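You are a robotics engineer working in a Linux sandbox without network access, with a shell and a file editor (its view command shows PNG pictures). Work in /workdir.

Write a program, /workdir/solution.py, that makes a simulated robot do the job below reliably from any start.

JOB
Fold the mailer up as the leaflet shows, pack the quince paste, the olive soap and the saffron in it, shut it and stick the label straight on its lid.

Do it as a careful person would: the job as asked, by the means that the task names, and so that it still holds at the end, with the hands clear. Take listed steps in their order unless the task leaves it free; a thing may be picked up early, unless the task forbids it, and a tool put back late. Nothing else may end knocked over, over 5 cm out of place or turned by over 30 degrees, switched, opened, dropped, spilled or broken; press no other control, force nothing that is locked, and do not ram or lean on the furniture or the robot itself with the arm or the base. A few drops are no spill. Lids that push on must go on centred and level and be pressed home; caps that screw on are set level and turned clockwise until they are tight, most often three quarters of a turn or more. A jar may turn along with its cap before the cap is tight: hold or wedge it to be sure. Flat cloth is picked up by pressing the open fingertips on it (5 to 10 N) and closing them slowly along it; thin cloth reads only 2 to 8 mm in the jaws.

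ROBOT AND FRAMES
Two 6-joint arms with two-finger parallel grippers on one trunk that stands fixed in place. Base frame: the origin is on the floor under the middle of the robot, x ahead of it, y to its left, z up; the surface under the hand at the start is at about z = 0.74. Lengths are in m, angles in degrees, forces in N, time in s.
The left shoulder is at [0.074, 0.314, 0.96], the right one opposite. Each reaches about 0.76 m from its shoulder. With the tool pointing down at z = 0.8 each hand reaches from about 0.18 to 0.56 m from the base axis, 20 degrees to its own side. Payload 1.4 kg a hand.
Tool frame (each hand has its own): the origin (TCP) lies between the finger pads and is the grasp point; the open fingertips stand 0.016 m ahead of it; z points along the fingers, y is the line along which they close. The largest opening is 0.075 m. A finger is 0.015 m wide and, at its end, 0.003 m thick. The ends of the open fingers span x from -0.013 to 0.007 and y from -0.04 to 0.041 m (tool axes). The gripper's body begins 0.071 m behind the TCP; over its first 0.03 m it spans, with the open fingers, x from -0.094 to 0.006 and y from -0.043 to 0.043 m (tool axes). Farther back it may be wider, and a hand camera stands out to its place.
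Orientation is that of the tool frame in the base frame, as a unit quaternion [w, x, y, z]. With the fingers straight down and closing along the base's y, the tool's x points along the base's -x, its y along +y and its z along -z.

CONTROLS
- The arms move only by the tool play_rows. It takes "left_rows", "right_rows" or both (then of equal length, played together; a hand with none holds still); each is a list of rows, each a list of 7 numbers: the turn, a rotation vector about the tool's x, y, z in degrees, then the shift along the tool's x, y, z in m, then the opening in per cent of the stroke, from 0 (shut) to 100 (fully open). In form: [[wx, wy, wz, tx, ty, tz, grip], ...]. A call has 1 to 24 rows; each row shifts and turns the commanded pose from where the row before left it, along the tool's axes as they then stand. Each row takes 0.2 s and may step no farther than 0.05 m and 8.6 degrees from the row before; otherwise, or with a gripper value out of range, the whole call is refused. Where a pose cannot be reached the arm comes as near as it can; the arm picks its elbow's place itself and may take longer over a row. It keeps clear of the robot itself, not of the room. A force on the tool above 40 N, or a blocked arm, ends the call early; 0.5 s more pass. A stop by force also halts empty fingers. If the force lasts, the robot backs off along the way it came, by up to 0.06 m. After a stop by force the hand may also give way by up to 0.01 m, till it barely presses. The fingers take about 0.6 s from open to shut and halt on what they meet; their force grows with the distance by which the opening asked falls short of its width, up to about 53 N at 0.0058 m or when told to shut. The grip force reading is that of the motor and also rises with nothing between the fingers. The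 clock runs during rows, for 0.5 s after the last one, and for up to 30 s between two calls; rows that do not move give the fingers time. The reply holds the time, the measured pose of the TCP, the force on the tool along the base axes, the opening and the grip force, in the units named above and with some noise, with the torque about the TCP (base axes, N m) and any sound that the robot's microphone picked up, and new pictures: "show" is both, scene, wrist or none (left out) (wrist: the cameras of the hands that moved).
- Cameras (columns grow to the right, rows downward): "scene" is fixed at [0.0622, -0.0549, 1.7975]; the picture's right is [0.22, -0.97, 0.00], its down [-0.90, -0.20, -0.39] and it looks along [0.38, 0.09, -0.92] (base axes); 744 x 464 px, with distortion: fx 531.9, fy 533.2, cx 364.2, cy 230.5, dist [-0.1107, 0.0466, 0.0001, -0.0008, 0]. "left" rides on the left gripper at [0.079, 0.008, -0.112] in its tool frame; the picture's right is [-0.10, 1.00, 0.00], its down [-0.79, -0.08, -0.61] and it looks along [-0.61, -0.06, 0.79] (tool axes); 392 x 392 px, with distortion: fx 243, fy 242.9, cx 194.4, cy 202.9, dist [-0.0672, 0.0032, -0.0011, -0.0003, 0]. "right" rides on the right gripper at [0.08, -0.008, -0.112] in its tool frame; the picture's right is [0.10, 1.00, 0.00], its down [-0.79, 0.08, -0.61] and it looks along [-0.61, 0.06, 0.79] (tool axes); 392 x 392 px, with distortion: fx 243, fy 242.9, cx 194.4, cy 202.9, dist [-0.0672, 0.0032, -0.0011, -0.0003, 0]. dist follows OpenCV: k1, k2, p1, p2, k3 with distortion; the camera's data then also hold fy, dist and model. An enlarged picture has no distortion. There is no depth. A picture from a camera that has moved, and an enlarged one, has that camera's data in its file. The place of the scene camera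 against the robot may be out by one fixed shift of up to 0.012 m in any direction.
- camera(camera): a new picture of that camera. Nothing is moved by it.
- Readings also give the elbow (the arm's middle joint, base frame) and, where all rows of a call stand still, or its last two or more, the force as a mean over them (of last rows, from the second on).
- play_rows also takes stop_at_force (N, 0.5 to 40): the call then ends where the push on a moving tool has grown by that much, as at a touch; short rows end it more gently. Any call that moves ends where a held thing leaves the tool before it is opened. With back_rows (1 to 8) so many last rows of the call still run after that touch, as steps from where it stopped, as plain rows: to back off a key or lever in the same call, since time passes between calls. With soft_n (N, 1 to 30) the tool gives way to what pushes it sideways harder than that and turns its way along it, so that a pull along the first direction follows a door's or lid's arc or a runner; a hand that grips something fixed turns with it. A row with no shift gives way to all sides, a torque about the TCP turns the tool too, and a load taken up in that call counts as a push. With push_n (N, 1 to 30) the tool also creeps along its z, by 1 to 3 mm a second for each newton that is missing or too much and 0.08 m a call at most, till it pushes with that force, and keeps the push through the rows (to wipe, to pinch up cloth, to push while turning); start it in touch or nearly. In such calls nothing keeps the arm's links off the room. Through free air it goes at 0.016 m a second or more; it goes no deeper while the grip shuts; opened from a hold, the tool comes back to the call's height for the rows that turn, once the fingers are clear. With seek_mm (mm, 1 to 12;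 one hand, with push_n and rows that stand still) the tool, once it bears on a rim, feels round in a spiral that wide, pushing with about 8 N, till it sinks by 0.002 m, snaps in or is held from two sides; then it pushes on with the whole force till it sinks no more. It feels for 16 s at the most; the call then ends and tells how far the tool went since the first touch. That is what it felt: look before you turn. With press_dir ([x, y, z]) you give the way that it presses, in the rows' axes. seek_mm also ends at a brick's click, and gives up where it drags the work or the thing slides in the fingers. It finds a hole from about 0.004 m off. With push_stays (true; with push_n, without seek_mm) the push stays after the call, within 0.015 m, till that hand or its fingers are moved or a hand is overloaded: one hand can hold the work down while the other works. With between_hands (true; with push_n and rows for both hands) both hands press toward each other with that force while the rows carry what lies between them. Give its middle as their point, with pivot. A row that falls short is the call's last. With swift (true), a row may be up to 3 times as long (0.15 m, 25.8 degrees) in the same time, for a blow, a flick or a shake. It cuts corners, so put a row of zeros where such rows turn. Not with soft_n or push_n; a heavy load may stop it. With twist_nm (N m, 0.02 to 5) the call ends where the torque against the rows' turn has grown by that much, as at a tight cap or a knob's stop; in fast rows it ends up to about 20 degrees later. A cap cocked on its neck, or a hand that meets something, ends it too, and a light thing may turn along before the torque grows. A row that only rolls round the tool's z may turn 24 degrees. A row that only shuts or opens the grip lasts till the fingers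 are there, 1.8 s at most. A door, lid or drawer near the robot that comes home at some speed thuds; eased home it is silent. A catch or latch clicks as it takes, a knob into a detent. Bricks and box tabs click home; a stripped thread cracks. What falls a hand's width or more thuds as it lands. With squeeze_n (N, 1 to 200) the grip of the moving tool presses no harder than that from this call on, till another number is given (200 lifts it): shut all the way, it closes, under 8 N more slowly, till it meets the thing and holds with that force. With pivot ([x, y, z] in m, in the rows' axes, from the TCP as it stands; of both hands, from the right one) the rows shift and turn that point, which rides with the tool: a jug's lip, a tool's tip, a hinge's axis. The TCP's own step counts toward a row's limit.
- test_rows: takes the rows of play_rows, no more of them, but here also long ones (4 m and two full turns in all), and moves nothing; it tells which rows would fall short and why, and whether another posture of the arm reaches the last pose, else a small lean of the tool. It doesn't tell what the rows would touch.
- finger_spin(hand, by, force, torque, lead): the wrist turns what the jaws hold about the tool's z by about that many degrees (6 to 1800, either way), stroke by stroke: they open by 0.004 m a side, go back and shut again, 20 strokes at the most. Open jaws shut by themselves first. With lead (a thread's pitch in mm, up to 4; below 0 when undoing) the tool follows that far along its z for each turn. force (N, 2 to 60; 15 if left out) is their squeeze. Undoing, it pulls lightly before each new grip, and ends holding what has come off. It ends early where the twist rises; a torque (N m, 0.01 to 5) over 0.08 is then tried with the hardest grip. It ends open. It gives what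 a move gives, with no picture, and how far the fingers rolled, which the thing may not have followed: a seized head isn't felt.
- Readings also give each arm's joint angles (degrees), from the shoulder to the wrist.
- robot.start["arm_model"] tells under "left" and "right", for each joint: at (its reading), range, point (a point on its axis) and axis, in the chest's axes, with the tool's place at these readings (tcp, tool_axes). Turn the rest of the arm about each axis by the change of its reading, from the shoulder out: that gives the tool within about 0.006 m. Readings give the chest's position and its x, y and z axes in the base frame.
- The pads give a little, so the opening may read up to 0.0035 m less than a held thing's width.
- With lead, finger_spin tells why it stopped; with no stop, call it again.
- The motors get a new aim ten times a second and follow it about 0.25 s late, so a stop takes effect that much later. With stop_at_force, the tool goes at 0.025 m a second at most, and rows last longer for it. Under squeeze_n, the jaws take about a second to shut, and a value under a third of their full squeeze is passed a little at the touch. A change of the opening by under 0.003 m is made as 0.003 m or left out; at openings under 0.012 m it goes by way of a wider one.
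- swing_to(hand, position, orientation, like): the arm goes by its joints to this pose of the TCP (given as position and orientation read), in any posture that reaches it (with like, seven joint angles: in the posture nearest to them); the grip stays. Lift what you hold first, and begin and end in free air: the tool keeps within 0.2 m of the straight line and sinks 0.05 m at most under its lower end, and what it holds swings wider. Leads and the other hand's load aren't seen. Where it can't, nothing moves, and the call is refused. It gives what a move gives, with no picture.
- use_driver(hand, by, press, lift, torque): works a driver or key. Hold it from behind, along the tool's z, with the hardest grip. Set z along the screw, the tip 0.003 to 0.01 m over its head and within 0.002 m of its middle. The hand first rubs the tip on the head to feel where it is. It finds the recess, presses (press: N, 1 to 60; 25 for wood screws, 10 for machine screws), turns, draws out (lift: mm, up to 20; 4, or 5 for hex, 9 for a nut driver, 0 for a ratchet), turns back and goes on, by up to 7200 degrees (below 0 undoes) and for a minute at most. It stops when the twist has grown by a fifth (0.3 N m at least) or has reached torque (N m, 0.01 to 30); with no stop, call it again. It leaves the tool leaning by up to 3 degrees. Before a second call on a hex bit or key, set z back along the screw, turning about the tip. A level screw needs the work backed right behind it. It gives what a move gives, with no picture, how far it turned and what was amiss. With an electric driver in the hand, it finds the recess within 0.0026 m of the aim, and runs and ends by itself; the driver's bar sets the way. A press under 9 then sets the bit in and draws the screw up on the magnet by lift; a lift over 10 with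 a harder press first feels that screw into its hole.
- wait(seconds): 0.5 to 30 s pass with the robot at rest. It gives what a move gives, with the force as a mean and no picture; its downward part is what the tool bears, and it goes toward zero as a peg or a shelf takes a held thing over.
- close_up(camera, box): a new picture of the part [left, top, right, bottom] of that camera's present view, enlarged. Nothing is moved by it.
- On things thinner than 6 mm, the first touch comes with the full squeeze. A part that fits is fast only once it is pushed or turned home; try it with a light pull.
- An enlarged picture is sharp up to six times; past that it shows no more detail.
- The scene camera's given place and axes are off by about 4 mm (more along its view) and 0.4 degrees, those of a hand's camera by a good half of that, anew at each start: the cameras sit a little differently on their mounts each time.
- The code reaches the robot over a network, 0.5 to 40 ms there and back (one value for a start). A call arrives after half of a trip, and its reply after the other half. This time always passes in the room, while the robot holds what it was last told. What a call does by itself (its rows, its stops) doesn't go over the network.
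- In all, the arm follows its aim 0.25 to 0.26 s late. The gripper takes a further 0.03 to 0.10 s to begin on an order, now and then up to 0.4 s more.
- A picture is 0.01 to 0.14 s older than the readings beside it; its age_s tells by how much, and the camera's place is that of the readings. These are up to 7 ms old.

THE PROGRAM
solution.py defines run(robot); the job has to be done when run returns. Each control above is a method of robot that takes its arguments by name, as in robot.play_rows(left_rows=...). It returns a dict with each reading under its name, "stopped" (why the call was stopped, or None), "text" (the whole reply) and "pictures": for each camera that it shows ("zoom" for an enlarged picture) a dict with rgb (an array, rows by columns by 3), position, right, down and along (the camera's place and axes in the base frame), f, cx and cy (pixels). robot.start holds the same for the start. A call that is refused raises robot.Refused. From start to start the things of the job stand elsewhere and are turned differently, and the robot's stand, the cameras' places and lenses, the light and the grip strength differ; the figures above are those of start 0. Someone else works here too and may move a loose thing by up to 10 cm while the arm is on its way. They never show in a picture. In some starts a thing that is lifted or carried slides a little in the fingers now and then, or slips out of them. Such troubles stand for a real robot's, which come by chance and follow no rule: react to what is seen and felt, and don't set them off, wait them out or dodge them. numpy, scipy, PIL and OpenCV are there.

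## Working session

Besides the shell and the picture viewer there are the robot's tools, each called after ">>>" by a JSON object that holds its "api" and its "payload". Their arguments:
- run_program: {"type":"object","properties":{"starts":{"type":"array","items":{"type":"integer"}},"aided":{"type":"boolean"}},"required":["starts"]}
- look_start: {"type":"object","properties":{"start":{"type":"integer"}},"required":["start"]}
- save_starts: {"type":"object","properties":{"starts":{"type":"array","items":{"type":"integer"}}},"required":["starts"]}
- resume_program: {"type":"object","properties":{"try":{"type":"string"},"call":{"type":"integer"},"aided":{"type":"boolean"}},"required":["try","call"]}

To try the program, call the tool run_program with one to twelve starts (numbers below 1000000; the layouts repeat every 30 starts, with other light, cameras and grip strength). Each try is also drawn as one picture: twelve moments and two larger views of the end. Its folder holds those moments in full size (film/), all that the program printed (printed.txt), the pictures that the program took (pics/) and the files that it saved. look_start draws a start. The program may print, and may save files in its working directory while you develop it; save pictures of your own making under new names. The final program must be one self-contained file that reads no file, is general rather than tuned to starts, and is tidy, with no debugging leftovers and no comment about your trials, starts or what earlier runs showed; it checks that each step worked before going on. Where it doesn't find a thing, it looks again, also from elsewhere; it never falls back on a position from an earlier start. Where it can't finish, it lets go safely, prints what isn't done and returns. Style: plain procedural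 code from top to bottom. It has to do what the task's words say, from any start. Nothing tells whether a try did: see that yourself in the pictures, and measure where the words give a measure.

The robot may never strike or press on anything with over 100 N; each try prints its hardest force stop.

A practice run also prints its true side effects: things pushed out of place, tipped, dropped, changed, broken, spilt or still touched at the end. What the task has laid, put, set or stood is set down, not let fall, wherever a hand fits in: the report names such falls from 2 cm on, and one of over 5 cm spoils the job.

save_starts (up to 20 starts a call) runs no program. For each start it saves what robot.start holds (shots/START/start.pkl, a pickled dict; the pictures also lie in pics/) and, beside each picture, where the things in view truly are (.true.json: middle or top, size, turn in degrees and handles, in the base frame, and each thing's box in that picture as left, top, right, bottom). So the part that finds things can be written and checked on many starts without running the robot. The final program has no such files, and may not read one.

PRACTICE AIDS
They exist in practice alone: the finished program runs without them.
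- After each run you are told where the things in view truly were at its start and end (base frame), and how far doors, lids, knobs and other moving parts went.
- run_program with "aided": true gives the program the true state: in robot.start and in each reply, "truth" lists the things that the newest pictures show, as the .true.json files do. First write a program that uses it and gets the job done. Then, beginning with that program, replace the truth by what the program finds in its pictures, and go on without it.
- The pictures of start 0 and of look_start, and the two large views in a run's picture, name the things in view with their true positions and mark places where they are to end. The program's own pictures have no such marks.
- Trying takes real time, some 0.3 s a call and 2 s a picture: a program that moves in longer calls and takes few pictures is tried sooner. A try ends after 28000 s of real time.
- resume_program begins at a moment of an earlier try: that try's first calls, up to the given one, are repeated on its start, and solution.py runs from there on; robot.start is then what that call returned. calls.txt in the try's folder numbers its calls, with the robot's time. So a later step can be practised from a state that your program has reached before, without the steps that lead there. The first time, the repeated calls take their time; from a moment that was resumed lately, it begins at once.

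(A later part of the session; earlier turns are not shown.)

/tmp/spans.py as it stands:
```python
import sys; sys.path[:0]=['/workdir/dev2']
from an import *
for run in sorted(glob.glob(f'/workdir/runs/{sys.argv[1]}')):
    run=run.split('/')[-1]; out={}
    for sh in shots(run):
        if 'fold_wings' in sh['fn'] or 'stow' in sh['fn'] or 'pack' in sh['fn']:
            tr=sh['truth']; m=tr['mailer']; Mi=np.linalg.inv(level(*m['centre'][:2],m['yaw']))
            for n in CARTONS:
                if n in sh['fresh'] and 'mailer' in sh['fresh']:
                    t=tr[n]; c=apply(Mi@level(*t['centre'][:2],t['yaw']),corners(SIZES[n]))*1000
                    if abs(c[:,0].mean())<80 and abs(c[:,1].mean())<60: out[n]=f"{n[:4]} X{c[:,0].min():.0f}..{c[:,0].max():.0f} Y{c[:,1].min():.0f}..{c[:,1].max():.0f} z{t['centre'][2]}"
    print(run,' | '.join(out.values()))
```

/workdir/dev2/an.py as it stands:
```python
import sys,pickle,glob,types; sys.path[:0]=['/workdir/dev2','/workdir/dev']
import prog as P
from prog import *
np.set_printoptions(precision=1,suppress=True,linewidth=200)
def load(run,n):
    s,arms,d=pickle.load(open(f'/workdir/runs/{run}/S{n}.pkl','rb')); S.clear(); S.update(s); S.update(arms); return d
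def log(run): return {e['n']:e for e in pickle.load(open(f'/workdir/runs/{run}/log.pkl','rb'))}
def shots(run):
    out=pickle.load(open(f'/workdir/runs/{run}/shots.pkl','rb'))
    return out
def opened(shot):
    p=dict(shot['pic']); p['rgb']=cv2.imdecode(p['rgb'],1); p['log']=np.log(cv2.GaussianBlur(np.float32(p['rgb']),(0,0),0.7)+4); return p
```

>>> {"api": "run_program", "payload": {"starts": [212,213,214,215,216,217,218,219,220,221,222,235], "aided": true}}

```text
start 212: the program ran to its end; ended at 1112 s after 1115 calls; force stops 0; side effects: none; picture: runs/113_start212/film.png
truly, at the start (base frame, m): mailer middle [0.399, 0.12, 0.741], turned -80.0 degrees; quince paste middle [0.583, 0.336, 0.749], turned 77.0 degrees; mailer inside top [0.403, 0.12, 0.743], turned -80.0 degrees; olive soap middle [0.395, 0.443, 0.749], turned 170.0 degrees; saffron middle [0.289, -0.078, 0.748], turned 166.0 degrees; label middle [0.568, -0.28, 0.815], turned -63.0 degrees; mailer left inner wall middle [0.364, 0.313, 0.741], turned to 0.0 degrees (shut 90.0, open 0.0); mailer left wall top middle [0.37, 0.279, 0.741], turned to 0.0 degrees (shut 90.0, open 0.0); mailer left outer wall middle [0.376, 0.244, 0.741], turned to -0.0 degrees (shut 90.0, open 0.0); mailer left back ear middle [0.462, 0.247, 0.741], turned to 0.0 degrees (shut 90.0, open 0.0); mailer left front ear middle [0.295, 0.216, 0.741], turned to -0.0 degrees (shut 90.0, open 0.0); mailer right front ear middle [0.336, -0.008, 0.741], turned to -0.0 degrees (shut 90.0, open 0.0); mailer left lid wing middle [0.549, 0.255, 0.741], turned to 0.0 degrees (shut 90.0, open 0.0); mailer back wall middle [0.484, 0.135, 0.741], turned to -0.0 degrees (shut 90.0, open 0.0); mailer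 front wall middle [0.314, 0.104, 0.741], turned to 0.0 degrees (shut 90.0, open 0.0); mailer right wall top middle [0.428, -0.04, 0.741], turned to 0.0 degrees (shut 90.0, open 0.0)
truly, at the end (base frame, m): mailer middle [0.413, 0.094, 0.741], turned -89.0 degrees; label middle [0.41, 0.074, 0.806], turned -89.0 degrees; mailer left wall top middle [0.411, 0.184, 0.807], turned to 80.1 degrees (shut 90.0, open 0.0); mailer left front ear middle [0.38, 0.184, 0.773], turned to 89.5 degrees (shut 90.0, open 0.0); mailer left outer wall middle [0.411, 0.188, 0.774], turned to 89.7 degrees (shut 90.0, open 0.0); mailer left inner wall middle [0.411, 0.181, 0.776], turned to 99.1 degrees (shut 90.0, open 0.0); mailer left lid wing middle [0.413, 0.172, 0.781], turned to 99.4 degrees (shut 90.0, open 0.0)
truly, parts that move: mailer left inner wall turns from 90 (shut) to 0 (open) degrees: 0 at the start, 0 to 111.6 on the way, 99.1 at the end; mailer left wall top turns from 90 (shut) to 0 (open) degrees: 0 at the start, 0 to 98.8 on the way, 80.1 at the end; mailer left outer wall turns from 90 (shut) to 0 (open) degrees: -0 at the start, -0 to 90.4 on the way, 89.7 at the end; mailer left back ear turns from 90 (shut) to 0 (open) degrees: 0 at the start, -71.8 to 172 on the way, 89.5 at the end; mailer left front ear turns from 90 (shut) to 0 (open) degrees: -0 at the start, -29.3 to 144.4 on the way, 89.5 at the end; mailer right front ear turns from 90 (shut) to 0 (open) degrees: -0 at the start, -29.3 to 142.5 on the way, 89.5 at the end; mailer left lid wing turns from 90 (shut) to 0 (open) degrees: 0 at the start, -1.4 to 172 on the way, 99.4 at the end; mailer back wall turns from 90 (shut) to 0 (open) degrees: -0 at the start, -0 to 159.2 on the way, 91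 at the end

start 213: the program ran to its end; ended at 1027 s after 1017 calls; force stops 0; side effects: none; picture: runs/113_start213/film.png
truly, at the start (base frame, m): mailer middle [0.426, 0.11, 0.741], turned -88.0 degrees; quince paste middle [0.649, 0.284, 0.749], turned 179.0 degrees; mailer inside top [0.43, 0.11, 0.743], turned -88.0 degrees; olive soap middle [0.444, 0.503, 0.749], turned 53.0 degrees; saffron middle [0.397, -0.258, 0.748], turned 33.0 degrees; label middle [0.534, -0.229, 0.815], turned -91.0 degrees; mailer right front ear middle [0.345, -0.007, 0.741], turned to -0.0 degrees (shut 90.0, open 0.0); mailer front wall middle [0.34, 0.106, 0.741], turned to -0.0 degrees (shut 90.0, open 0.0); mailer right outer wall middle [0.431, -0.016, 0.741], turned to -0.0 degrees (shut 90.0, open 0.0); mailer right wall top middle [0.432, -0.052, 0.741], turned to 0.0 degrees (shut 90.0, open 0.0); mailer left front ear middle [0.337, 0.22, 0.741], turned to -0.0 degrees (shut 90.0, open 0.0); mailer right inner wall middle [0.434, -0.087, 0.741], turned to 0.0 degrees (shut 90.0, open 0.0); mailer left outer wall middle [0.421, 0.236, 0.741], turned to -0.0 degrees (shut 90.0, open 0.0); mailer left wall top middle [0.42, 0.271, 0.741], turned to 0.0 degrees (shut 90.0, open 0.0); mailer left inner wall middle [0.418, 0.307, 0.741], turned to 0.0 degrees (shut 90.0, open 0.0); mailer left back ear middle [0.507, 0.227, 0.741], turned to 0.0 degrees (shut 90.0, open 0.0)
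truly, at the end (base frame, m): mailer middle [0.405, 0.101, 0.741], turned -89.0 degrees; label middle [0.405, 0.08, 0.806], turned -90.0 degrees; mailer left wall top middle [0.404, 0.191, 0.807], turned to 81.8 degrees (shut 90.0, open 0.0); mailer left front ear middle [0.373, 0.19, 0.773], turned to 89.5 degrees (shut 90.0, open 0.0); mailer left outer wall middle [0.404, 0.194, 0.774], turned to 89.6 degrees (shut 90.0, open 0.0); mailer left inner wall middle [0.404, 0.187, 0.776], turned to 97.5 degrees (shut 90.0, open 0.0); mailer left lid wing middle [0.405, 0.179, 0.781], turned to 99.5 degrees (shut 90.0, open 0.0)
truly, parts that move: mailer right front ear turns from 90 (shut) to 0 (open) degrees: -0 at the start, -70 to 140.9 on the way, 89.5 at the end; mailer front wall turns from 90 (shut) to 0 (open) degrees: -0 at the start, -0 to 158.8 on the way, 89.3 at the end; mailer right outer wall turns from 90 (shut) to 0 (open) degrees: -0 at the start, -0 to 90.4 on the way, 89.6 at the end; mailer right wall top turns from 90 (shut) to 0 (open) degrees: 0 at the start, 0 to 98.6 on the way, 80.7 at the end; mailer left front ear turns from 90 (shut) to 0 (open) degrees: -0 at the start, -70 to 143.1 on the way, 89.5 at the end; mailer right inner wall turns from 90 (shut) to 0 (open) degrees: 0 at the start, 0 to 107.8 on the way, 98.6 at the end; mailer left outer wall turns from 90 (shut) to 0 (open) degrees: -0 at the start, -0.3 to 90.4 on the way, 89.6 at the end; mailer left wall top turns from 90 (shut) to 0 (open) degrees: 0 at the start, 0 to 99 on the way, 81.8 at the end

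start 214: the program ran to its end; ended at 1117 s after 1085 calls; force stops 0; side effects: none; picture: runs/113_start214/film.png
truly, at the start (base frame, m): mailer middle [0.353, 0.155, 0.741], turned -87.0 degrees; quince paste middle [0.457, 0.592, 0.749], turned 134.0 degrees; mailer inside top [0.357, 0.155, 0.743], turned -87.0 degrees; olive soap middle [0.686, 0.49, 0.749], turned -177.0 degrees; saffron middle [0.422, -0.214, 0.748], turned -7.0 degrees; label middle [0.507, -0.228, 0.815], turned -84.0 degrees; mailer right front ear middle [0.275, 0.036, 0.741], turned to -0.0 degrees (shut 90.0, open 0.0); mailer right inner wall middle [0.365, -0.042, 0.741], turned to 0.0 degrees (shut 90.0, open 0.0); mailer right wall top middle [0.362, -0.007, 0.741], turned to 0.0 degrees (shut 90.0, open 0.0); mailer right outer wall middle [0.36, 0.029, 0.741], turned to -0.0 degrees (shut 90.0, open 0.0); mailer left front ear middle [0.261, 0.264, 0.741], turned to -0.0 degrees (shut 90.0, open 0.0); mailer left outer wall middle [0.345, 0.281, 0.741], turned to -0.0 degrees (shut 90.0, open 0.0); mailer left wall top middle [0.343, 0.317, 0.741], turned to 0.0 degrees (shut 90.0, open 0.0); mailer right back ear middle [0.445, 0.047, 0.741], turned to 0.0 degrees (shut 90.0, open 0.0); mailer left inner wall middle [0.341, 0.352, 0.741], turned to 0.0 degrees (shut 90.0, open 0.0); mailer front wall middle [0.267, 0.15, 0.741], turned to -0.0 degrees (shut 90.0, open 0.0)
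truly, at the end (base frame, m): mailer middle [0.409, 0.099, 0.741], turned -89.0 degrees; label middle [0.405, 0.08, 0.806], turned -90.0 degrees; mailer left wall top middle [0.408, 0.189, 0.807], turned to 81.0 degrees (shut 90.0, open 0.0); mailer left front ear middle [0.377, 0.189, 0.773], turned to 89.5 degrees (shut 90.0, open 0.0); mailer left outer wall middle [0.408, 0.192, 0.774], turned to 89.6 degrees (shut 90.0, open 0.0); mailer left inner wall middle [0.408, 0.185, 0.776], turned to 98.3 degrees (shut 90.0, open 0.0); mailer left lid wing middle [0.409, 0.177, 0.781], turned to 99.4 degrees (shut 90.0, open 0.0)
truly, parts that move: mailer right front ear turns from 90 (shut) to 0 (open) degrees: -0 at the start, -27.9 to 142.6 on the way, 89.5 at the end; mailer right inner wall turns from 90 (shut) to 0 (open) degrees: 0 at the start, 0 to 107 on the way, 99.9 at the end; mailer right wall top turns from 90 (shut) to 0 (open) degrees: 0 at the start, 0 to 85.2 on the way, 79.3 at the end; mailer right outer wall turns from 90 (shut) to 0 (open) degrees: -0 at the start, -0 to 90.4 on the way, 89.7 at the end; mailer left front ear turns from 90 (shut) to 0 (open) degrees: -0 at the start, -27.9 to 143.1 on the way, 89.5 at the end; mailer left outer wall turns from 90 (shut) to 0 (open) degrees: -0 at the start, -0 to 90.4 on the way, 89.6 at the end; mailer left wall top turns from 90 (shut) to 0 (open) degrees: 0 at the start, 0 to 98.8 on the way, 81 at the end; mailer right back ear turns from 90 (shut) to 0 (open) degrees: 0 at the start, -72.2 to 134.2 on the way, 89.5 at the end

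start 215: the program ran to its end; ended at 1253 s after 1223 calls; force stops 1, the hardest at 40 N; side effects: none; picture: runs/113_start215/film.png
truly, at the start (base frame, m): mailer middle [0.451, 0.13, 0.741], turned -75.0 degrees; quince paste middle [0.45, 0.397, 0.749], turned -35.0 degrees; mailer inside top [0.454, 0.131, 0.743], turned -75.0 degrees; olive soap middle [0.307, 0.335, 0.749], turned 73.0 degrees; saffron middle [0.47, -0.226, 0.748], turned 127.0 degrees; label middle [0.622, -0.203, 0.815], turned -125.0 degrees; mailer left front ear middle [0.339, 0.218, 0.741], turned to -0.0 degrees (shut 90.0, open 0.0); mailer left outer wall middle [0.418, 0.252, 0.741], turned to -0.0 degrees (shut 90.0, open 0.0); mailer left wall top middle [0.409, 0.287, 0.741], turned to 0.0 degrees (shut 90.0, open 0.0); mailer left inner wall middle [0.4, 0.321, 0.741], turned to 0.0 degrees (shut 90.0, open 0.0); mailer front wall middle [0.367, 0.108, 0.741], turned to 0.0 degrees (shut 90.0, open 0.0); mailer left back ear middle [0.503, 0.262, 0.741], turned to 0.0 degrees (shut 90.0, open 0.0); mailer right front ear middle [0.398, -0.001, 0.741], turned to -0.0 degrees (shut 90.0, open 0.0); mailer back wall middle [0.534, 0.153, 0.741], turned to -0.0 degrees (shut 90.0, open 0.0); mailer right outer wall middle [0.483, 0.009, 0.741], turned to -0.0 degrees (shut 90.0, open 0.0); mailer right wall top middle [0.492, -0.026, 0.741], turned to 0.0 degrees (shut 90.0, open 0.0)
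truly, at the end (base frame, m): label middle [0.402, 0.084, 0.806], turned -87.0 degrees; mailer left wall top middle [0.4, 0.19, 0.807], turned to 80.3 degrees (shut 90.0, open 0.0); mailer left outer wall middle [0.399, 0.193, 0.774], turned to 89.7 degrees (shut 90.0, open 0.0); mailer left inner wall middle [0.4, 0.186, 0.776], turned to 99.0 degrees (shut 90.0, open 0.0); mailer left lid wing middle [0.401, 0.178, 0.781], turned to 99.7 degrees (shut 90.0, open 0.0)
truly, parts that move: mailer left front ear turns from 90 (shut) to 0 (open) degrees: -0 at the start, -28.3 to 143.3 on the way, 89.5 at the end; mailer left outer wall turns from 90 (shut) to 0 (open) degrees: -0 at the start, -0 to 90.4 on the way, 89.7 at the end; mailer left wall top turns from 90 (shut) to 0 (open) degrees: 0 at the start, -0.1 to 98.6 on the way, 80.3 at the end; mailer left inner wall turns from 90 (shut) to 0 (open) degrees: 0 at the start, 0 to 110.4 on the way, 99 at the end; mailer front wall turns from 90 (shut) to 0 (open) degrees: 0 at the start, 0 to 147.4 on the way, 89.3 at the end; mailer left back ear turns from 90 (shut) to 0 (open) degrees: 0 at the start, -74.4 to 152 on the way, 89.5 at the end; mailer right front ear turns from 90 (shut) to 0 (open) degrees: -0 at the start, -28.3 to 143.6 on the way, 89.5 at the end; mailer back wall turns from 90 (shut) to 0 (open) degrees: -0 at the start, -0.1 to 160 on the way, 91 at the end

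start 216: the program ran to its end; ended at 110 s after 150 calls; force stops 0; side effects: none; picture: runs/113_start216/film.png
truly, at the start (base frame, m): mailer middle [0.375, 0.099, 0.741], turned -94.0 degrees; quince paste middle [0.376, 0.475, 0.749], turned 48.0 degrees; mailer inside top [0.379, 0.099, 0.743], turned -94.0 degrees; olive soap middle [0.537, 0.481, 0.749], turned 96.0 degrees; saffron middle [0.35, -0.19, 0.748], turned 175.0 degrees; label middle [0.565, -0.252, 0.815], turned -50.0 degrees; mailer right front ear middle [0.282, -0.008, 0.741], turned to -0.0 degrees (shut 90.0, open 0.0); mailer right wall top middle [0.363, -0.062, 0.741], turned to 0.0 degrees (shut 90.0, open 0.0); mailer right outer wall middle [0.366, -0.027, 0.741], turned to -0.0 degrees (shut 90.0, open 0.0); mailer right inner wall middle [0.36, -0.098, 0.741], turned to 0.0 degrees (shut 90.0, open 0.0); mailer left front ear middle [0.298, 0.219, 0.741], turned to -0.0 degrees (shut 90.0, open 0.0); mailer left outer wall middle [0.384, 0.225, 0.741], turned to -0.0 degrees (shut 90.0, open 0.0); mailer left wall top middle [0.387, 0.26, 0.741], turned to 0.0 degrees (shut 90.0, open 0.0); mailer front wall middle [0.289, 0.105, 0.741], turned to 0.0 degrees (shut 90.0, open 0.0); mailer left inner wall middle [0.389, 0.296, 0.741], turned to 0.0 degrees (shut 90.0, open 0.0); mailer right back ear middle [0.451, -0.021, 0.741], turned to 0.0 degrees (shut 90.0, open 0.0)
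truly, at the end (base frame, m): mailer middle [0.375, 0.099, 0.741], turned -94.0 degrees; quince paste middle [0.376, 0.475, 0.749], turned 48.0 degrees; mailer inside top [0.379, 0.099, 0.743], turned -94.0 degrees; olive soap middle [0.472, 0.5, 0.749], turned 115.0 degrees; saffron middle [0.35, -0.19, 0.748], turned 175.0 degrees; label middle [0.565, -0.252, 0.815], turned -50.0 degrees; mailer left inner wall middle [0.389, 0.296, 0.741], turned to 0.0 degrees (shut 90.0, open 0.0); mailer left wall top middle [0.387, 0.26, 0.741], turned to 0.0 degrees (shut 90.0, open 0.0); mailer left front ear middle [0.298, 0.219, 0.741], turned to -0.0 degrees (shut 90.0, open 0.0); mailer left outer wall middle [0.384, 0.225, 0.741], turned to -0.0 degrees (shut 90.0, open 0.0); mailer left back ear middle [0.468, 0.206, 0.741], turned to 0.0 degrees (shut 90.0, open 0.0)
truly, parts that move: mailer right front ear turns from 90 (shut) to 0 (open) degrees: -0 at the start, -0 to -0 on the way, -0 at the end; mailer right wall top turns from 90 (shut) to 0 (open) degrees: 0 at the start, 0 to 0 on the way, 0 at the end; mailer right outer wall turns from 90 (shut) to 0 (open) degrees: -0 at the start, -0 to -0 on the way, -0 at the end; mailer right inner wall turns from 90 (shut) to 0 (open) degrees: 0 at the start, 0 to 0 on the way, 0 at the end; mailer left front ear turns from 90 (shut) to 0 (open) degrees: -0 at the start, -0 to -0 on the way, -0 at the end; mailer left outer wall turns from 90 (shut) to 0 (open) degrees: -0 at the start, -0 to -0 on the way, -0 at the end; mailer left wall top turns from 90 (shut) to 0 (open) degrees: 0 at the start, 0 to 0 on the way, 0 at the end; mailer front wall turns from 90 (shut) to 0 (open) degrees: 0 at the start, 0 to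 0 on the way, 0 at the end

start 217: the program ran to its end; ended at 1237 s after 1193 calls; force stops 0; side effects: none; picture: runs/113_start217/film.png
truly, at the start (base frame, m): mailer middle [0.353, 0.085, 0.741], turned -142.0 degrees; quince paste middle [0.298, 0.398, 0.749], turned 37.0 degrees; mailer inside top [0.355, 0.082, 0.743], turned -142.0 degrees; olive soap middle [0.278, 0.495, 0.749], turned 162.0 degrees; saffron middle [0.318, -0.183, 0.748], turned 162.0 degrees; label middle [0.498, -0.23, 0.815], turned -95.0 degrees; mailer right outer wall middle [0.253, 0.008, 0.741], turned to -0.0 degrees (shut 90.0, open 0.0); mailer right wall top middle [0.225, -0.013, 0.741], turned to 0.0 degrees (shut 90.0, open 0.0); mailer right back ear middle [0.314, -0.052, 0.741], turned to 0.0 degrees (shut 90.0, open 0.0); mailer right inner wall middle [0.197, -0.035, 0.741], turned to 0.0 degrees (shut 90.0, open 0.0); mailer right front ear middle [0.211, 0.083, 0.741], turned to -0.0 degrees (shut 90.0, open 0.0); mailer back wall middle [0.406, 0.016, 0.741], turned to -0.0 degrees (shut 90.0, open 0.0); mailer right lid wing middle [0.373, -0.115, 0.741], turned to 0.0 degrees (shut 90.0, open 0.0); mailer front wall middle [0.3, 0.154, 0.741], turned to 0.0 degrees (shut 90.0, open 0.0); mailer lid middle [0.457, -0.051, 0.741], turned to -0.0 degrees (shut 90.0, open 0.0); mailer left front ear middle [0.391, 0.222, 0.741], turned to -0.0 degrees (shut 90.0, open 0.0)
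truly, at the end (base frame, m): mailer middle [0.394, 0.089, 0.741], turned -90.0 degrees; label middle [0.395, 0.069, 0.806], turned -91.0 degrees; mailer left wall top middle [0.395, 0.179, 0.807], turned to 80.3 degrees (shut 90.0, open 0.0); mailer left outer wall middle [0.395, 0.182, 0.774], turned to 89.7 degrees (shut 90.0, open 0.0); mailer left inner wall middle [0.395, 0.175, 0.776], turned to 99.0 degrees (shut 90.0, open 0.0); mailer left lid wing middle [0.396, 0.165, 0.781], turned to 102.5 degrees (shut 90.0, open 0.0)
truly, parts that move: mailer right outer wall turns from 90 (shut) to 0 (open) degrees: -0 at the start, -0 to 90.4 on the way, 89.6 at the end; mailer right wall top turns from 90 (shut) to 0 (open) degrees: 0 at the start, 0 to 99.1 on the way, 80.5 at the end; mailer right back ear turns from 90 (shut) to 0 (open) degrees: 0 at the start, -66.7 to 149.4 on the way, 89.5 at the end; mailer right inner wall turns from 90 (shut) to 0 (open) degrees: 0 at the start, 0 to 98.9 on the way, 98.7 at the end; mailer right front ear turns from 90 (shut) to 0 (open) degrees: -0 at the start, -58.3 to 141.6 on the way, 89.5 at the end; mailer back wall turns from 90 (shut) to 0 (open) degrees: -0 at the start, -0 to 157.7 on the way, 91 at the end; mailer right lid wing turns from 90 (shut) to 0 (open) degrees: 0 at the start, -1.5 to 172 on the way, 94.2 at the end; mailer front wall turns from 90 (shut) to 0 (open) degrees: 0 at the start, 0 to 155.4 on the way, 89.3 at the end

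start 218: the program ran to its end; ended at 1180 s after 1137 calls; force stops 0; side effects: none; picture: runs/113_start218/film.png
truly, at the start (base frame, m): mailer middle [0.426, 0.04, 0.741], turned -146.0 degrees; quince paste middle [0.486, 0.388, 0.749], turned -111.0 degrees; mailer inside top [0.428, 0.036, 0.743], turned -146.0 degrees; olive soap middle [0.394, 0.235, 0.749], turned -50.0 degrees; saffron middle [0.458, -0.374, 0.748], turned 71.0 degrees; label middle [0.528, -0.358, 0.815], turned -87.0 degrees; mailer right lid wing middle [0.433, -0.162, 0.741], turned to 0.0 degrees (shut 90.0, open 0.0); mailer right back ear middle [0.378, -0.094, 0.741], turned to 0.0 degrees (shut 90.0, open 0.0); mailer right inner wall middle [0.262, -0.07, 0.741], turned to 0.0 degrees (shut 90.0, open 0.0); mailer right wall top middle [0.291, -0.05, 0.741], turned to 0.0 degrees (shut 90.0, open 0.0); mailer right outer wall middle [0.321, -0.03, 0.741], turned to -0.0 degrees (shut 90.0, open 0.0); mailer front wall middle [0.378, 0.111, 0.741], turned to 0.0 degrees (shut 90.0, open 0.0); mailer right front ear middle [0.284, 0.047, 0.741], turned to -0.0 degrees (shut 90.0, open 0.0); mailer lid middle [0.521, -0.103, 0.741], turned to -0.0 degrees (shut 90.0, open 0.0); mailer back wall middle [0.474, -0.032, 0.741], turned to -0.0 degrees (shut 90.0, open 0.0); mailer tuck flap middle [0.566, -0.17, 0.741], turned to -0.0 degrees (shut 90.0, open 0.0)
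truly, at the end (base frame, m): mailer middle [0.412, 0.104, 0.741], turned -90.0 degrees; label middle [0.406, 0.084, 0.806], turned -90.0 degrees; mailer left wall top middle [0.411, 0.195, 0.807], turned to 80.4 degrees (shut 90.0, open 0.0); mailer left front ear middle [0.381, 0.194, 0.773], turned to 89.5 degrees (shut 90.0, open 0.0); mailer left outer wall middle [0.411, 0.198, 0.774], turned to 89.6 degrees (shut 90.0, open 0.0); mailer left inner wall middle [0.411, 0.191, 0.776], turned to 98.9 degrees (shut 90.0, open 0.0); mailer left lid wing middle [0.413, 0.182, 0.781], turned to 99.4 degrees (shut 90.0, open 0.0); label feeder middle [0.568, -0.355, 0.777], turned -87.0 degrees
truly, parts that move: mailer right lid wing turns from 90 (shut) to 0 (open) degrees: 0 at the start, -1.5 to 172 on the way, 99.5 at the end; mailer right back ear turns from 90 (shut) to 0 (open) degrees: 0 at the start, -75 to 151.3 on the way, 89.5 at the end; mailer right inner wall turns from 90 (shut) to 0 (open) degrees: 0 at the start, 0 to 106.3 on the way, 98.2 at the end; mailer right wall top turns from 90 (shut) to 0 (open) degrees: 0 at the start, 0 to 99.3 on the way, 81.1 at the end; mailer right outer wall turns from 90 (shut) to 0 (open) degrees: -0 at the start, -0 to 90.4 on the way, 89.6 at the end; mailer front wall turns from 90 (shut) to 0 (open) degrees: 0 at the start, 0 to 147.6 on the way, 89.3 at the end; mailer right front ear turns from 90 (shut) to 0 (open) degrees: -0 at the start, -29.4 to 141.2 on the way, 89.5 at the end; mailer lid turns from 90 (shut) to 0 (open) degrees: -0 at the start, -31.2 to 91.5 on the way, 91.5 at the end

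start 219: the program ran to its end; ended at 1128 s after 1103 calls; force stops 0; side effects: none; picture: runs/113_start219/film.png
truly, at the start (base frame, m): mailer middle [0.316, 0.094, 0.741], turned -98.0 degrees; quince paste middle [0.295, 0.392, 0.749], turned 115.0 degrees; mailer inside top [0.32, 0.093, 0.743], turned -98.0 degrees; olive soap middle [0.528, 0.373, 0.749], turned -94.0 degrees; saffron middle [0.366, -0.194, 0.748], turned 154.0 degrees; label middle [0.496, -0.203, 0.815], turned -109.0 degrees; mailer right wall top middle [0.295, -0.067, 0.741], turned to 0.0 degrees (shut 90.0, open 0.0); mailer right inner wall middle [0.29, -0.102, 0.741], turned to 0.0 degrees (shut 90.0, open 0.0); mailer right outer wall middle [0.3, -0.031, 0.741], turned to -0.0 degrees (shut 90.0, open 0.0); mailer right front ear middle [0.217, -0.008, 0.741], turned to -0.0 degrees (shut 90.0, open 0.0); mailer left wall top middle [0.338, 0.254, 0.741], turned to 0.0 degrees (shut 90.0, open 0.0); mailer left inner wall middle [0.342, 0.289, 0.741], turned to 0.0 degrees (shut 90.0, open 0.0); mailer left outer wall middle [0.333, 0.219, 0.741], turned to -0.0 degrees (shut 90.0, open 0.0); mailer right back ear middle [0.386, -0.03, 0.741], turned to 0.0 degrees (shut 90.0, open 0.0); mailer left front ear middle [0.247, 0.218, 0.741], turned to -0.0 degrees (shut 90.0, open 0.0); mailer left back ear middle [0.416, 0.195, 0.741], turned to 0.0 degrees (shut 90.0, open 0.0)
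truly, at the end (base frame, m): mailer middle [0.409, 0.101, 0.741], turned -89.0 degrees; label middle [0.409, 0.08, 0.806], turned -90.0 degrees; mailer left wall top middle [0.408, 0.191, 0.807], turned to 80.4 degrees (shut 90.0, open 0.0); mailer left front ear middle [0.378, 0.191, 0.773], turned to 89.5 degrees (shut 90.0, open 0.0); mailer left outer wall middle [0.408, 0.195, 0.774], turned to 89.6 degrees (shut 90.0, open 0.0); mailer left inner wall middle [0.408, 0.188, 0.776], turned to 98.9 degrees (shut 90.0, open 0.0); mailer left lid wing middle [0.41, 0.179, 0.781], turned to 99.3 degrees (shut 90.0, open 0.0)
truly, parts that move: mailer right wall top turns from 90 (shut) to 0 (open) degrees: 0 at the start, 0 to 99.1 on the way, 81.4 at the end; mailer right inner wall turns from 90 (shut) to 0 (open) degrees: 0 at the start, 0 to 108.5 on the way, 97.9 at the end; mailer right outer wall turns from 90 (shut) to 0 (open) degrees: -0 at the start, -0 to 90.4 on the way, 89.6 at the end; mailer right front ear turns from 90 (shut) to 0 (open) degrees: -0 at the start, -28.9 to 140.6 on the way, 89.5 at the end; mailer left wall top turns from 90 (shut) to 0 (open) degrees: 0 at the start, 0 to 98.9 on the way, 80.4 at the end; mailer left inner wall turns from 90 (shut) to 0 (open) degrees: 0 at the start, 0 to 106.6 on the way, 98.9 at the end; mailer left outer wall turns from 90 (shut) to 0 (open) degrees: -0 at the start, -0 to 90.4 on the way, 89.6 at the end; mailer right back ear turns from 90 (shut) to 0 (open) degrees: 0 at the start, -64.1 to 150.6 on the way, 89.5 at the end

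start 220: the program ran to its end; ended at 1010 s after 966 calls; force stops 0; side effects: none; picture: runs/113_start220/film.png
truly, at the start (base frame, m): mailer middle [0.517, 0.128, 0.741], turned 13.0 degrees; quince paste middle [0.433, 0.536, 0.749], turned 103.0 degrees; mailer inside top [0.516, 0.132, 0.743], turned 13.0 degrees; olive soap middle [0.586, 0.528, 0.749], turned -175.0 degrees; saffron middle [0.407, -0.254, 0.748], turned -112.0 degrees; label middle [0.505, -0.18, 0.815], turned -90.0 degrees; mailer left inner wall middle [0.325, 0.085, 0.741], turned to 0.0 degrees (shut 90.0, open 0.0); mailer left lid wing middle [0.376, 0.272, 0.741], turned to 0.0 degrees (shut 90.0, open 0.0); mailer left wall top middle [0.359, 0.092, 0.741], turned to 0.0 degrees (shut 90.0, open 0.0); mailer left front ear middle [0.425, 0.02, 0.741], turned to -0.0 degrees (shut 90.0, open 0.0); mailer left back ear middle [0.387, 0.186, 0.741], turned to 0.0 degrees (shut 90.0, open 0.0); mailer left outer wall middle [0.394, 0.1, 0.741], turned to -0.0 degrees (shut 90.0, open 0.0); mailer lid middle [0.479, 0.295, 0.741], turned to -0.0 degrees (shut 90.0, open 0.0); mailer tuck flap middle [0.462, 0.374, 0.741], turned to -0.0 degrees (shut 90.0, open 0.0); mailer back wall middle [0.498, 0.212, 0.741], turned to -0.0 degrees (shut 90.0, open 0.0); mailer front wall middle [0.536, 0.044, 0.741], turned to 0.0 degrees (shut 90.0, open 0.0)
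truly, at the end (base frame, m): mailer middle [0.404, 0.104, 0.741], turned -88.0 degrees; label middle [0.402, 0.086, 0.806], turned -88.0 degrees; mailer left wall top middle [0.4, 0.194, 0.807], turned to 82.2 degrees (shut 90.0, open 0.0); mailer left front ear middle [0.37, 0.193, 0.773], turned to 89.5 degrees (shut 90.0, open 0.0); mailer left outer wall middle [0.4, 0.197, 0.774], turned to 89.6 degrees (shut 90.0, open 0.0); mailer left inner wall middle [0.401, 0.19, 0.775], turned to 97.1 degrees (shut 90.0, open 0.0); mailer left lid wing middle [0.402, 0.182, 0.781], turned to 99.5 degrees (shut 90.0, open 0.0)
truly, parts that move: mailer left inner wall turns from 90 (shut) to 0 (open) degrees: 0 at the start, 0 to 104.5 on the way, 97.1 at the end; mailer left lid wing turns from 90 (shut) to 0 (open) degrees: 0 at the start, -0.7 to 172 on the way, 99.5 at the end; mailer left wall top turns from 90 (shut) to 0 (open) degrees: 0 at the start, 0 to 99 on the way, 82.2 at the end; mailer left front ear turns from 90 (shut) to 0 (open) degrees: -0 at the start, -70.5 to 145.4 on the way, 89.5 at the end; mailer left back ear turns from 90 (shut) to 0 (open) degrees: 0 at the start, -68.5 to 162.8 on the way, 89.5 at the end; mailer left outer wall turns from 90 (shut) to 0 (open) degrees: -0 at the start, -0 to 90.4 on the way, 89.6 at the end; mailer lid turns from 90 (shut) to 0 (open) degrees: -0 at the start, -27.6 to 91.5 on the way, 91.5 at the end; mailer tuck flap turns from 90 (shut) to 0 (open) degrees: -0 at the start, -0 to 115.1 on the way, 88.1 at the end

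start 221: the program ran to its end; ended at 1228 s after 1199 calls; force stops 0; side effects: none; picture: runs/113_start221/film.png
truly, at the start (base frame, m): mailer middle [0.425, 0.13, 0.741], turned 136.0 degrees; quince paste middle [0.517, 0.443, 0.749], turned 110.0 degrees; mailer inside top [0.422, 0.127, 0.743], turned 136.0 degrees; olive soap middle [0.339, 0.369, 0.749], turned -62.0 degrees; saffron middle [0.426, -0.283, 0.748], turned 112.0 degrees; label middle [0.59, -0.222, 0.815], turned -112.0 degrees; mailer right outer wall middle [0.334, 0.217, 0.741], turned to -0.0 degrees (shut 90.0, open 0.0); mailer right wall top middle [0.308, 0.242, 0.741], turned to 0.0 degrees (shut 90.0, open 0.0); mailer left lid wing middle [0.382, -0.067, 0.741], turned to 0.0 degrees (shut 90.0, open 0.0); mailer right inner wall middle [0.282, 0.266, 0.741], turned to 0.0 degrees (shut 90.0, open 0.0); mailer tuck flap middle [0.249, -0.052, 0.741], turned to -0.0 degrees (shut 90.0, open 0.0); mailer lid middle [0.306, 0.006, 0.741], turned to -0.0 degrees (shut 90.0, open 0.0); mailer right back ear middle [0.284, 0.147, 0.741], turned to 0.0 degrees (shut 90.0, open 0.0); mailer right front ear middle [0.401, 0.27, 0.741], turned to -0.0 degrees (shut 90.0, open 0.0); mailer left back ear middle [0.448, -0.01, 0.741], turned to 0.0 degrees (shut 90.0, open 0.0); mailer back wall middle [0.364, 0.067, 0.741], turned to -0.0 degrees (shut 90.0, open 0.0)
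truly, at the end (base frame, m): mailer middle [0.403, 0.092, 0.741], turned -89.0 degrees; label middle [0.404, 0.072, 0.806], turned -89.0 degrees; mailer left wall top middle [0.402, 0.182, 0.807], turned to 80.5 degrees (shut 90.0, open 0.0); mailer left front ear middle [0.372, 0.181, 0.773], turned to 89.5 degrees (shut 90.0, open 0.0); mailer left outer wall middle [0.402, 0.185, 0.774], turned to 89.6 degrees (shut 90.0, open 0.0); mailer left inner wall middle [0.402, 0.178, 0.776], turned to 98.8 degrees (shut 90.0, open 0.0); mailer left lid wing middle [0.404, 0.17, 0.781], turned to 99.1 degrees (shut 90.0, open 0.0)
truly, parts that move: mailer right outer wall turns from 90 (shut) to 0 (open) degrees: -0 at the start, -0 to 90.4 on the way, 89.6 at the end; mailer right wall top turns from 90 (shut) to 0 (open) degrees: 0 at the start, 0 to 99 on the way, 81.3 at the end; mailer left lid wing turns from 90 (shut) to 0 (open) degrees: 0 at the start, 0 to 172 on the way, 99.1 at the end; mailer right inner wall turns from 90 (shut) to 0 (open) degrees: 0 at the start, 0 to 105.9 on the way, 98 at the end; mailer tuck flap turns from 90 (shut) to 0 (open) degrees: -0 at the start, -0 to 115.2 on the way, 88.1 at the end; mailer lid turns from 90 (shut) to 0 (open) degrees: -0 at the start, -27.9 to 91.5 on the way, 91.5 at the end; mailer right back ear turns from 90 (shut) to 0 (open) degrees: 0 at the start, -67.7 to 144.4 on the way, 89.5 at the end; mailer right front ear turns from 90 (shut) to 0 (open) degrees: -0 at the start, -72.6 to 141 on the way, 89.5 at the end

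start 222: the program ran to its end; ended at 1090 s after 1077 calls; force stops 0; side effects: none; picture: runs/113_start222/film.png
truly, at the start (base frame, m): mailer middle [0.473, 0.106, 0.741], turned -109.0 degrees; quince paste middle [0.401, 0.334, 0.749], turned 9.0 degrees; mailer inside top [0.476, 0.104, 0.743], turned -109.0 degrees; olive soap middle [0.694, 0.336, 0.749], turned 132.0 degrees; saffron middle [0.429, -0.282, 0.748], turned -123.0 degrees; label middle [0.624, -0.209, 0.815], turned -103.0 degrees; mailer right inner wall middle [0.41, -0.081, 0.741], turned to 0.0 degrees (shut 90.0, open 0.0); mailer left front ear middle [0.428, 0.241, 0.741], turned to -0.0 degrees (shut 90.0, open 0.0); mailer front wall middle [0.391, 0.133, 0.741], turned to 0.0 degrees (shut 90.0, open 0.0); mailer right wall top middle [0.421, -0.048, 0.741], turned to 0.0 degrees (shut 90.0, open 0.0); mailer right front ear middle [0.356, 0.025, 0.741], turned to -0.0 degrees (shut 90.0, open 0.0); mailer right outer wall middle [0.433, -0.014, 0.741], turned to -0.0 degrees (shut 90.0, open 0.0); mailer left outer wall middle [0.513, 0.225, 0.741], turned to -0.0 degrees (shut 90.0, open 0.0); mailer left wall top middle [0.524, 0.259, 0.741], turned to 0.0 degrees (shut 90.0, open 0.0); mailer right back ear middle [0.517, -0.029, 0.741], turned to 0.0 degrees (shut 90.0, open 0.0); mailer left inner wall middle [0.535, 0.293, 0.741], turned to 0.0 degrees (shut 90.0, open 0.0)
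truly, at the end (base frame, m): mailer middle [0.409, 0.091, 0.741], turned -88.0 degrees; label middle [0.407, 0.073, 0.806], turned -88.0 degrees; mailer left wall top middle [0.407, 0.181, 0.807], turned to 80.7 degrees (shut 90.0, open 0.0); mailer left front ear middle [0.376, 0.18, 0.773], turned to 89.5 degrees (shut 90.0, open 0.0); mailer left outer wall middle [0.407, 0.184, 0.774], turned to 89.6 degrees (shut 90.0, open 0.0); mailer left inner wall middle [0.407, 0.177, 0.776], turned to 98.6 degrees (shut 90.0, open 0.0); mailer left lid wing middle [0.409, 0.169, 0.781], turned to 99.5 degrees (shut 90.0, open 0.0)
truly, parts that move: mailer right inner wall turns from 90 (shut) to 0 (open) degrees: 0 at the start, 0 to 110 on the way, 98.9 at the end; mailer left front ear turns from 90 (shut) to 0 (open) degrees: -0 at the start, -67.2 to 145 on the way, 89.5 at the end; mailer front wall turns from 90 (shut) to 0 (open) degrees: 0 at the start, 0 to 158.2 on the way, 89.3 at the end; mailer right wall top turns from 90 (shut) to 0 (open) degrees: 0 at the start, 0 to 99.3 on the way, 80.4 at the end; mailer right front ear turns from 90 (shut) to 0 (open) degrees: -0 at the start, -67.2 to 141.3 on the way, 89.5 at the end; mailer right outer wall turns from 90 (shut) to 0 (open) degrees: -0 at the start, -0 to 90.4 on the way, 89.6 at the end; mailer left outer wall turns from 90 (shut) to 0 (open) degrees: -0 at the start, -0.1 to 90.4 on the way, 89.6 at the end; mailer left wall top turns from 90 (shut) to 0 (open) degrees: 0 at the start, 0 to 99 on the way, 80.7 at the end

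start 235: the program ran to its end; ended at 1084 s after 1094 calls; force stops 0; side effects: none; picture: runs/113_start235/film.png
truly, at the start (base frame, m): mailer middle [0.35, 0.046, 0.741], turned -58.0 degrees; quince paste middle [0.22, 0.32, 0.749], turned -96.0 degrees; mailer inside top [0.353, 0.049, 0.743], turned -58.0 degrees; olive soap middle [0.446, 0.321, 0.749], turned 20.0 degrees; saffron middle [0.386, -0.241, 0.748], turned 13.0 degrees; label middle [0.53, -0.228, 0.815], turned -73.0 degrees; mailer left outer wall middle [0.283, 0.154, 0.741], turned to -0.0 degrees (shut 90.0, open 0.0); mailer left wall top middle [0.265, 0.184, 0.741], turned to 0.0 degrees (shut 90.0, open 0.0); mailer left back ear middle [0.362, 0.188, 0.741], turned to 0.0 degrees (shut 90.0, open 0.0); mailer left inner wall middle [0.246, 0.214, 0.741], turned to 0.0 degrees (shut 90.0, open 0.0); mailer left front ear middle [0.218, 0.098, 0.741], turned to -0.0 degrees (shut 90.0, open 0.0); mailer right front ear middle [0.338, -0.095, 0.741], turned to -0.0 degrees (shut 90.0, open 0.0); mailer front wall middle [0.277, 0.001, 0.741], turned to 0.0 degrees (shut 90.0, open 0.0); mailer back wall middle [0.424, 0.092, 0.741], turned to -0.0 degrees (shut 90.0, open 0.0); mailer left lid wing middle [0.44, 0.227, 0.741], turned to 0.0 degrees (shut 90.0, open 0.0); mailer right outer wall middle [0.416, -0.061, 0.741], turned to -0.0 degrees (shut 90.0, open 0.0)
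truly, at the end (base frame, m): mailer middle [0.409, 0.094, 0.741], turned -88.0 degrees; label middle [0.408, 0.076, 0.806], turned -88.0 degrees; mailer left wall top middle [0.407, 0.184, 0.807], turned to 80.8 degrees (shut 90.0, open 0.0); mailer left front ear middle [0.376, 0.183, 0.773], turned to 89.5 degrees (shut 90.0, open 0.0); mailer left outer wall middle [0.407, 0.187, 0.774], turned to 89.6 degrees (shut 90.0, open 0.0); mailer left inner wall middle [0.407, 0.18, 0.776], turned to 98.5 degrees (shut 90.0, open 0.0); mailer left lid wing middle [0.409, 0.172, 0.781], turned to 99.2 degrees (shut 90.0, open 0.0)
truly, parts that move: mailer left outer wall turns from 90 (shut) to 0 (open) degrees: -0 at the start, -0 to 90.4 on the way, 89.6 at the end; mailer left wall top turns from 90 (shut) to 0 (open) degrees: 0 at the start, 0 to 99.2 on the way, 80.8 at the end; mailer left back ear turns from 90 (shut) to 0 (open) degrees: 0 at the start, -72.9 to 159.3 on the way, 89.5 at the end; mailer left inner wall turns from 90 (shut) to 0 (open) degrees: 0 at the start, 0 to 105.4 on the way, 98.5 at the end; mailer left front ear turns from 90 (shut) to 0 (open) degrees: -0 at the start, -60.1 to 145 on the way, 89.5 at the end; mailer right front ear turns from 90 (shut) to 0 (open) degrees: -0 at the start, -60.1 to 143.6 on the way, 89.5 at the end; mailer front wall turns from 90 (shut) to 0 (open) degrees: 0 at the start, 0 to 155.9 on the way, 89.3 at the end; mailer back wall turns from 90 (shut) to 0 (open) degrees: -0 at the start, -0 to 159.6 on the way, 91 at the end
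```

```bash
cd /workdir; grep -E "FAIL|TROUBLE|PRINT|!!|Error" runs/113_start*/log.txt | grep -v click | cut -c10-260; echo; cut -c1-200 runs/113_start216/log.txt | head -40; python3 /tmp/spans.py '113_*'
```

```text
start215/log.txt:  !! 242 break_crease:1495 stopped in row 7 (left hand): the force on the tool passed its limit at 40 N (the readings are from after the stop); the commanded pose is now the measured one  
start215/log.txt:.break_crease(front,-0.045,0.0643) @230-242 TROUBLE stopped in row 7 (left hand): the force on the tool passed its limit at 40 N (the readings are from after the stop); the commanded pose is now the measured one M(415,104,-3.1) t0 min
start215/log.txt:FAIL stopped in row 7 (left hand): the force on the tool passed its limit at 40 N (the readings are from after the stop); the commanded pose is now the measured one ['lift_flaps:1513', 'fold:1506', '<lambda>:1513', 'break_crease:1495'
start215/log.txt:PRINT Trouble: stopped in row 7 (left hand): the force on the tool passed its limit at 40 N (the readings are from after the stop); the commanded pose is no
start215/log.txt:  !! 384 press:1441 stopped in row 4 (right hand): the arm was blocked; the commanded pose is now the measured one  
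start216/log.txt:FAIL there is no room for the quince paste ['clear_table:1312', '<genexpr>:1312', 'set_aside:1290', 'waiting_place:1199'] @82
start216/log.txt:PRINT Trouble: there is no room for the quince paste.
start216/log.txt:FAIL there is no room for the quince paste ['clear_table:1312', '<genexpr>:1312', 'set_aside:1290', 'waiting_place:1199'] @106
start216/log.txt:PRINT Trouble: there is no room for the quince paste.
start216/log.txt:FAIL there is no room for the quince paste ['clear_table:1312', '<genexpr>:1312', 'set_aside:1290', 'waiting_place:1199'] @130
start216/log.txt:PRINT Trouble: there is no room for the quince paste.
start216/log.txt:TROUBLE gave up []
start217/log.txt:FAIL the left wing doesn't stay folded ['fold_wings:1903', 'fold:1508'] @985
start217/log.txt:PRINT Trouble: the left wing doesn't stay folded.
start235/log.txt:..stow(quince paste,left,0,28,(0.026, 0.026, 0.006)) @741-743 TROUBLE stopped in row 1 (left hand): the held thing left the tool; the commanded pose is now the measured one M(401,107,-108.1) t0 mine[1.5,-1.6,0.7] ba90 fr90 LBE90 LFE90
start235/log.txt:  !! 903 let_go:1662   right hand out of reach, approached as far as the arm can: row 1 (row 1: the arm can't take that pose from this posture; short by 0.0 m and 3.0 degrees)

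== 0 survey @0 0s real 0s cpu 0s
.sight(left) @4-20 24s 3 views miss[1.7 1.2 0.5] err[-0.6 -1.5  0.3 -3.2 -0.9  3.4] [-21.  -8.  -1.]
.sight(right) @20-36 45s 3 views miss[1.1 0.9 0.3] err[-0.6 -1.6  1.6  2.3  1.1 -1.2] [ 4. -1. -0.]
== 1 clear_table @36 45s real 47s cpu 3s
.find(label) @36-38 45s (555,-260,-50.8) off[-1.0,1.2,-0.7]
.find(olive soap) @38-40 45s (527,470,94.4) off[-1.8,1.2,-1.5]
.find(quince paste) @40-42 45s (366,464,48.3) off[-2.5,-0.8,0.4]
.find(saffron) @42-44 45s (342,-198,174.2) off[-2.0,-1.2,-0.6]
.pick(olive soap,left,270,20,0) @47-63 61s True (530,471,96.9) in box[-391.5,137.0,-169.0] z0.859 t0
.find(olive soap) @75-77 70s (462,489,117.2) off[-1.3,1.6,2.3]
.find(quince paste) @77-79 70s (365,463,48.0) off[-2.9,-0.7,0.1]
.find(saffron) @79-81 70s (341,-198,174.2) off[-1.6,-1.0,-0.6]
FAIL there is no room for the quince paste ['clear_table:1312', '<genexpr>:1312', 'set_aside:1290', 'waiting_place:1199'] @82
PRINT Trouble: there is no room for the quince paste.
.withdraw() @83-97 82s M(365,90,-94.1) t0 mine[-0.0,0.0,-0.0] 
.find(label) @97-99 82s (555,-260,-50.5) off[-0.9,1.3,-0.4]
.find(olive soap) @99-101 82s (463,489,115.0) off[-1.6,0.9,0.1]
.find(quince paste) @101-103 82s (365,463,48.3) off[-3.3,-0.9,0.4]
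.find(saffron) @103-105 82s (341,-198,173.9) off[-1.4,-1.3,-1.0]
FAIL there is no room for the quince paste ['clear_table:1312', '<genexpr>:1312', 'set_aside:1290', 'waiting_place:1199'] @106
PRINT Trouble: there is no room for the quince paste.
.withdraw() @107-121 94s M(365,90,-94.1) t0 mine[-0.0,0.0,-0.0] 
.find(label) @121-123 94s (555,-260,-50.5) off[-1.0,1.4,-0.4]
.find(olive soap) @123-125 94s (462,490,115.0) off[-0.5,1.0,0.1]
.find(quince paste) @125-127 94s (366,463,48.0) off[-2.7,-0.8,0.1]
.find(saffron) @127-129 94s (342,-198,174.2) off[-2.0,-1.0,-0.6]
FAIL there is no room for the quince paste ['clear_table:1312', '<genexpr>:1312', 'set_aside:1290', 'waiting_place:1199'] @130
PRINT Trouble: there is no room for the quince paste.
.withdraw() @131-145 106s M(365,90,-94.1) t0 mine[-0.0,0.0,-0.0] 
TROUBLE gave up []
== end @150 110s real 137s cpu 6s M(365,90,-94.1) t0 mine[-0.0,0.0,-0.0] 
113_start212 oliv X-62..-21 Y-28..33 z0.752 | quin X-19..29 Y-28..47 z0.752 | saff X29..65 Y-27..25 z0.751
113_start213 oliv X-65..-22 Y-29..33 z0.752 | quin X-17..31 Y-33..42 z0.752 | saff X32..68 Y-26..26 z0.751
113_start214 oliv X-66..-24 Y-27..34 z0.752 | quin X-20..31 Y-35..41 z0.752 | saff X29..68 Y-27..27 z0.751
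113_start215 oliv X-68..-25 Y-28..34 z0.752 | quin X-23..25 Y-36..39 z0.752 | saff X24..60 Y-25..27 z0.751
113_start216 
113_start217 oliv X-67..-25 Y-28..34 z0.752 | quin X-22..26 Y-33..42 z0.752 | saff X26..62 Y-23..29 z0.751
113_start218 oliv X-63..-22 Y-25..36 z0.752 | quin X-17..33 Y-30..46 z0.752 | saff X31..69 Y-26..28 z0.751
113_start219 oliv X-69..-26 Y-30..31 z0.752 | quin X-23..27 Y-38..38 z0.752 | saff X26..63 Y-26..26 z0.751
113_start220 oliv X-66..-26 Y-31..29 z0.752 | quin X-18..30 Y-35..40 z0.752 | saff X30..66 Y-27..25 z0.751
113_start221 oliv X-67..-25 Y-29..32 z0.752 | quin X-21..28 Y-36..39 z0.752 | saff X28..65 Y-24..29 z0.751
113_start222 oliv X-67..-23 Y-27..36 z0.752 | quin X-18..30 Y-33..42 z0.752 | saff X30..66 Y-25..27 z0.751
113_start235 oliv X-66..-25 Y-29..32 z0.752 | quin X-22..27 Y-34..42 z0.752 | saff X26..63 Y-25..27 z0.751
```

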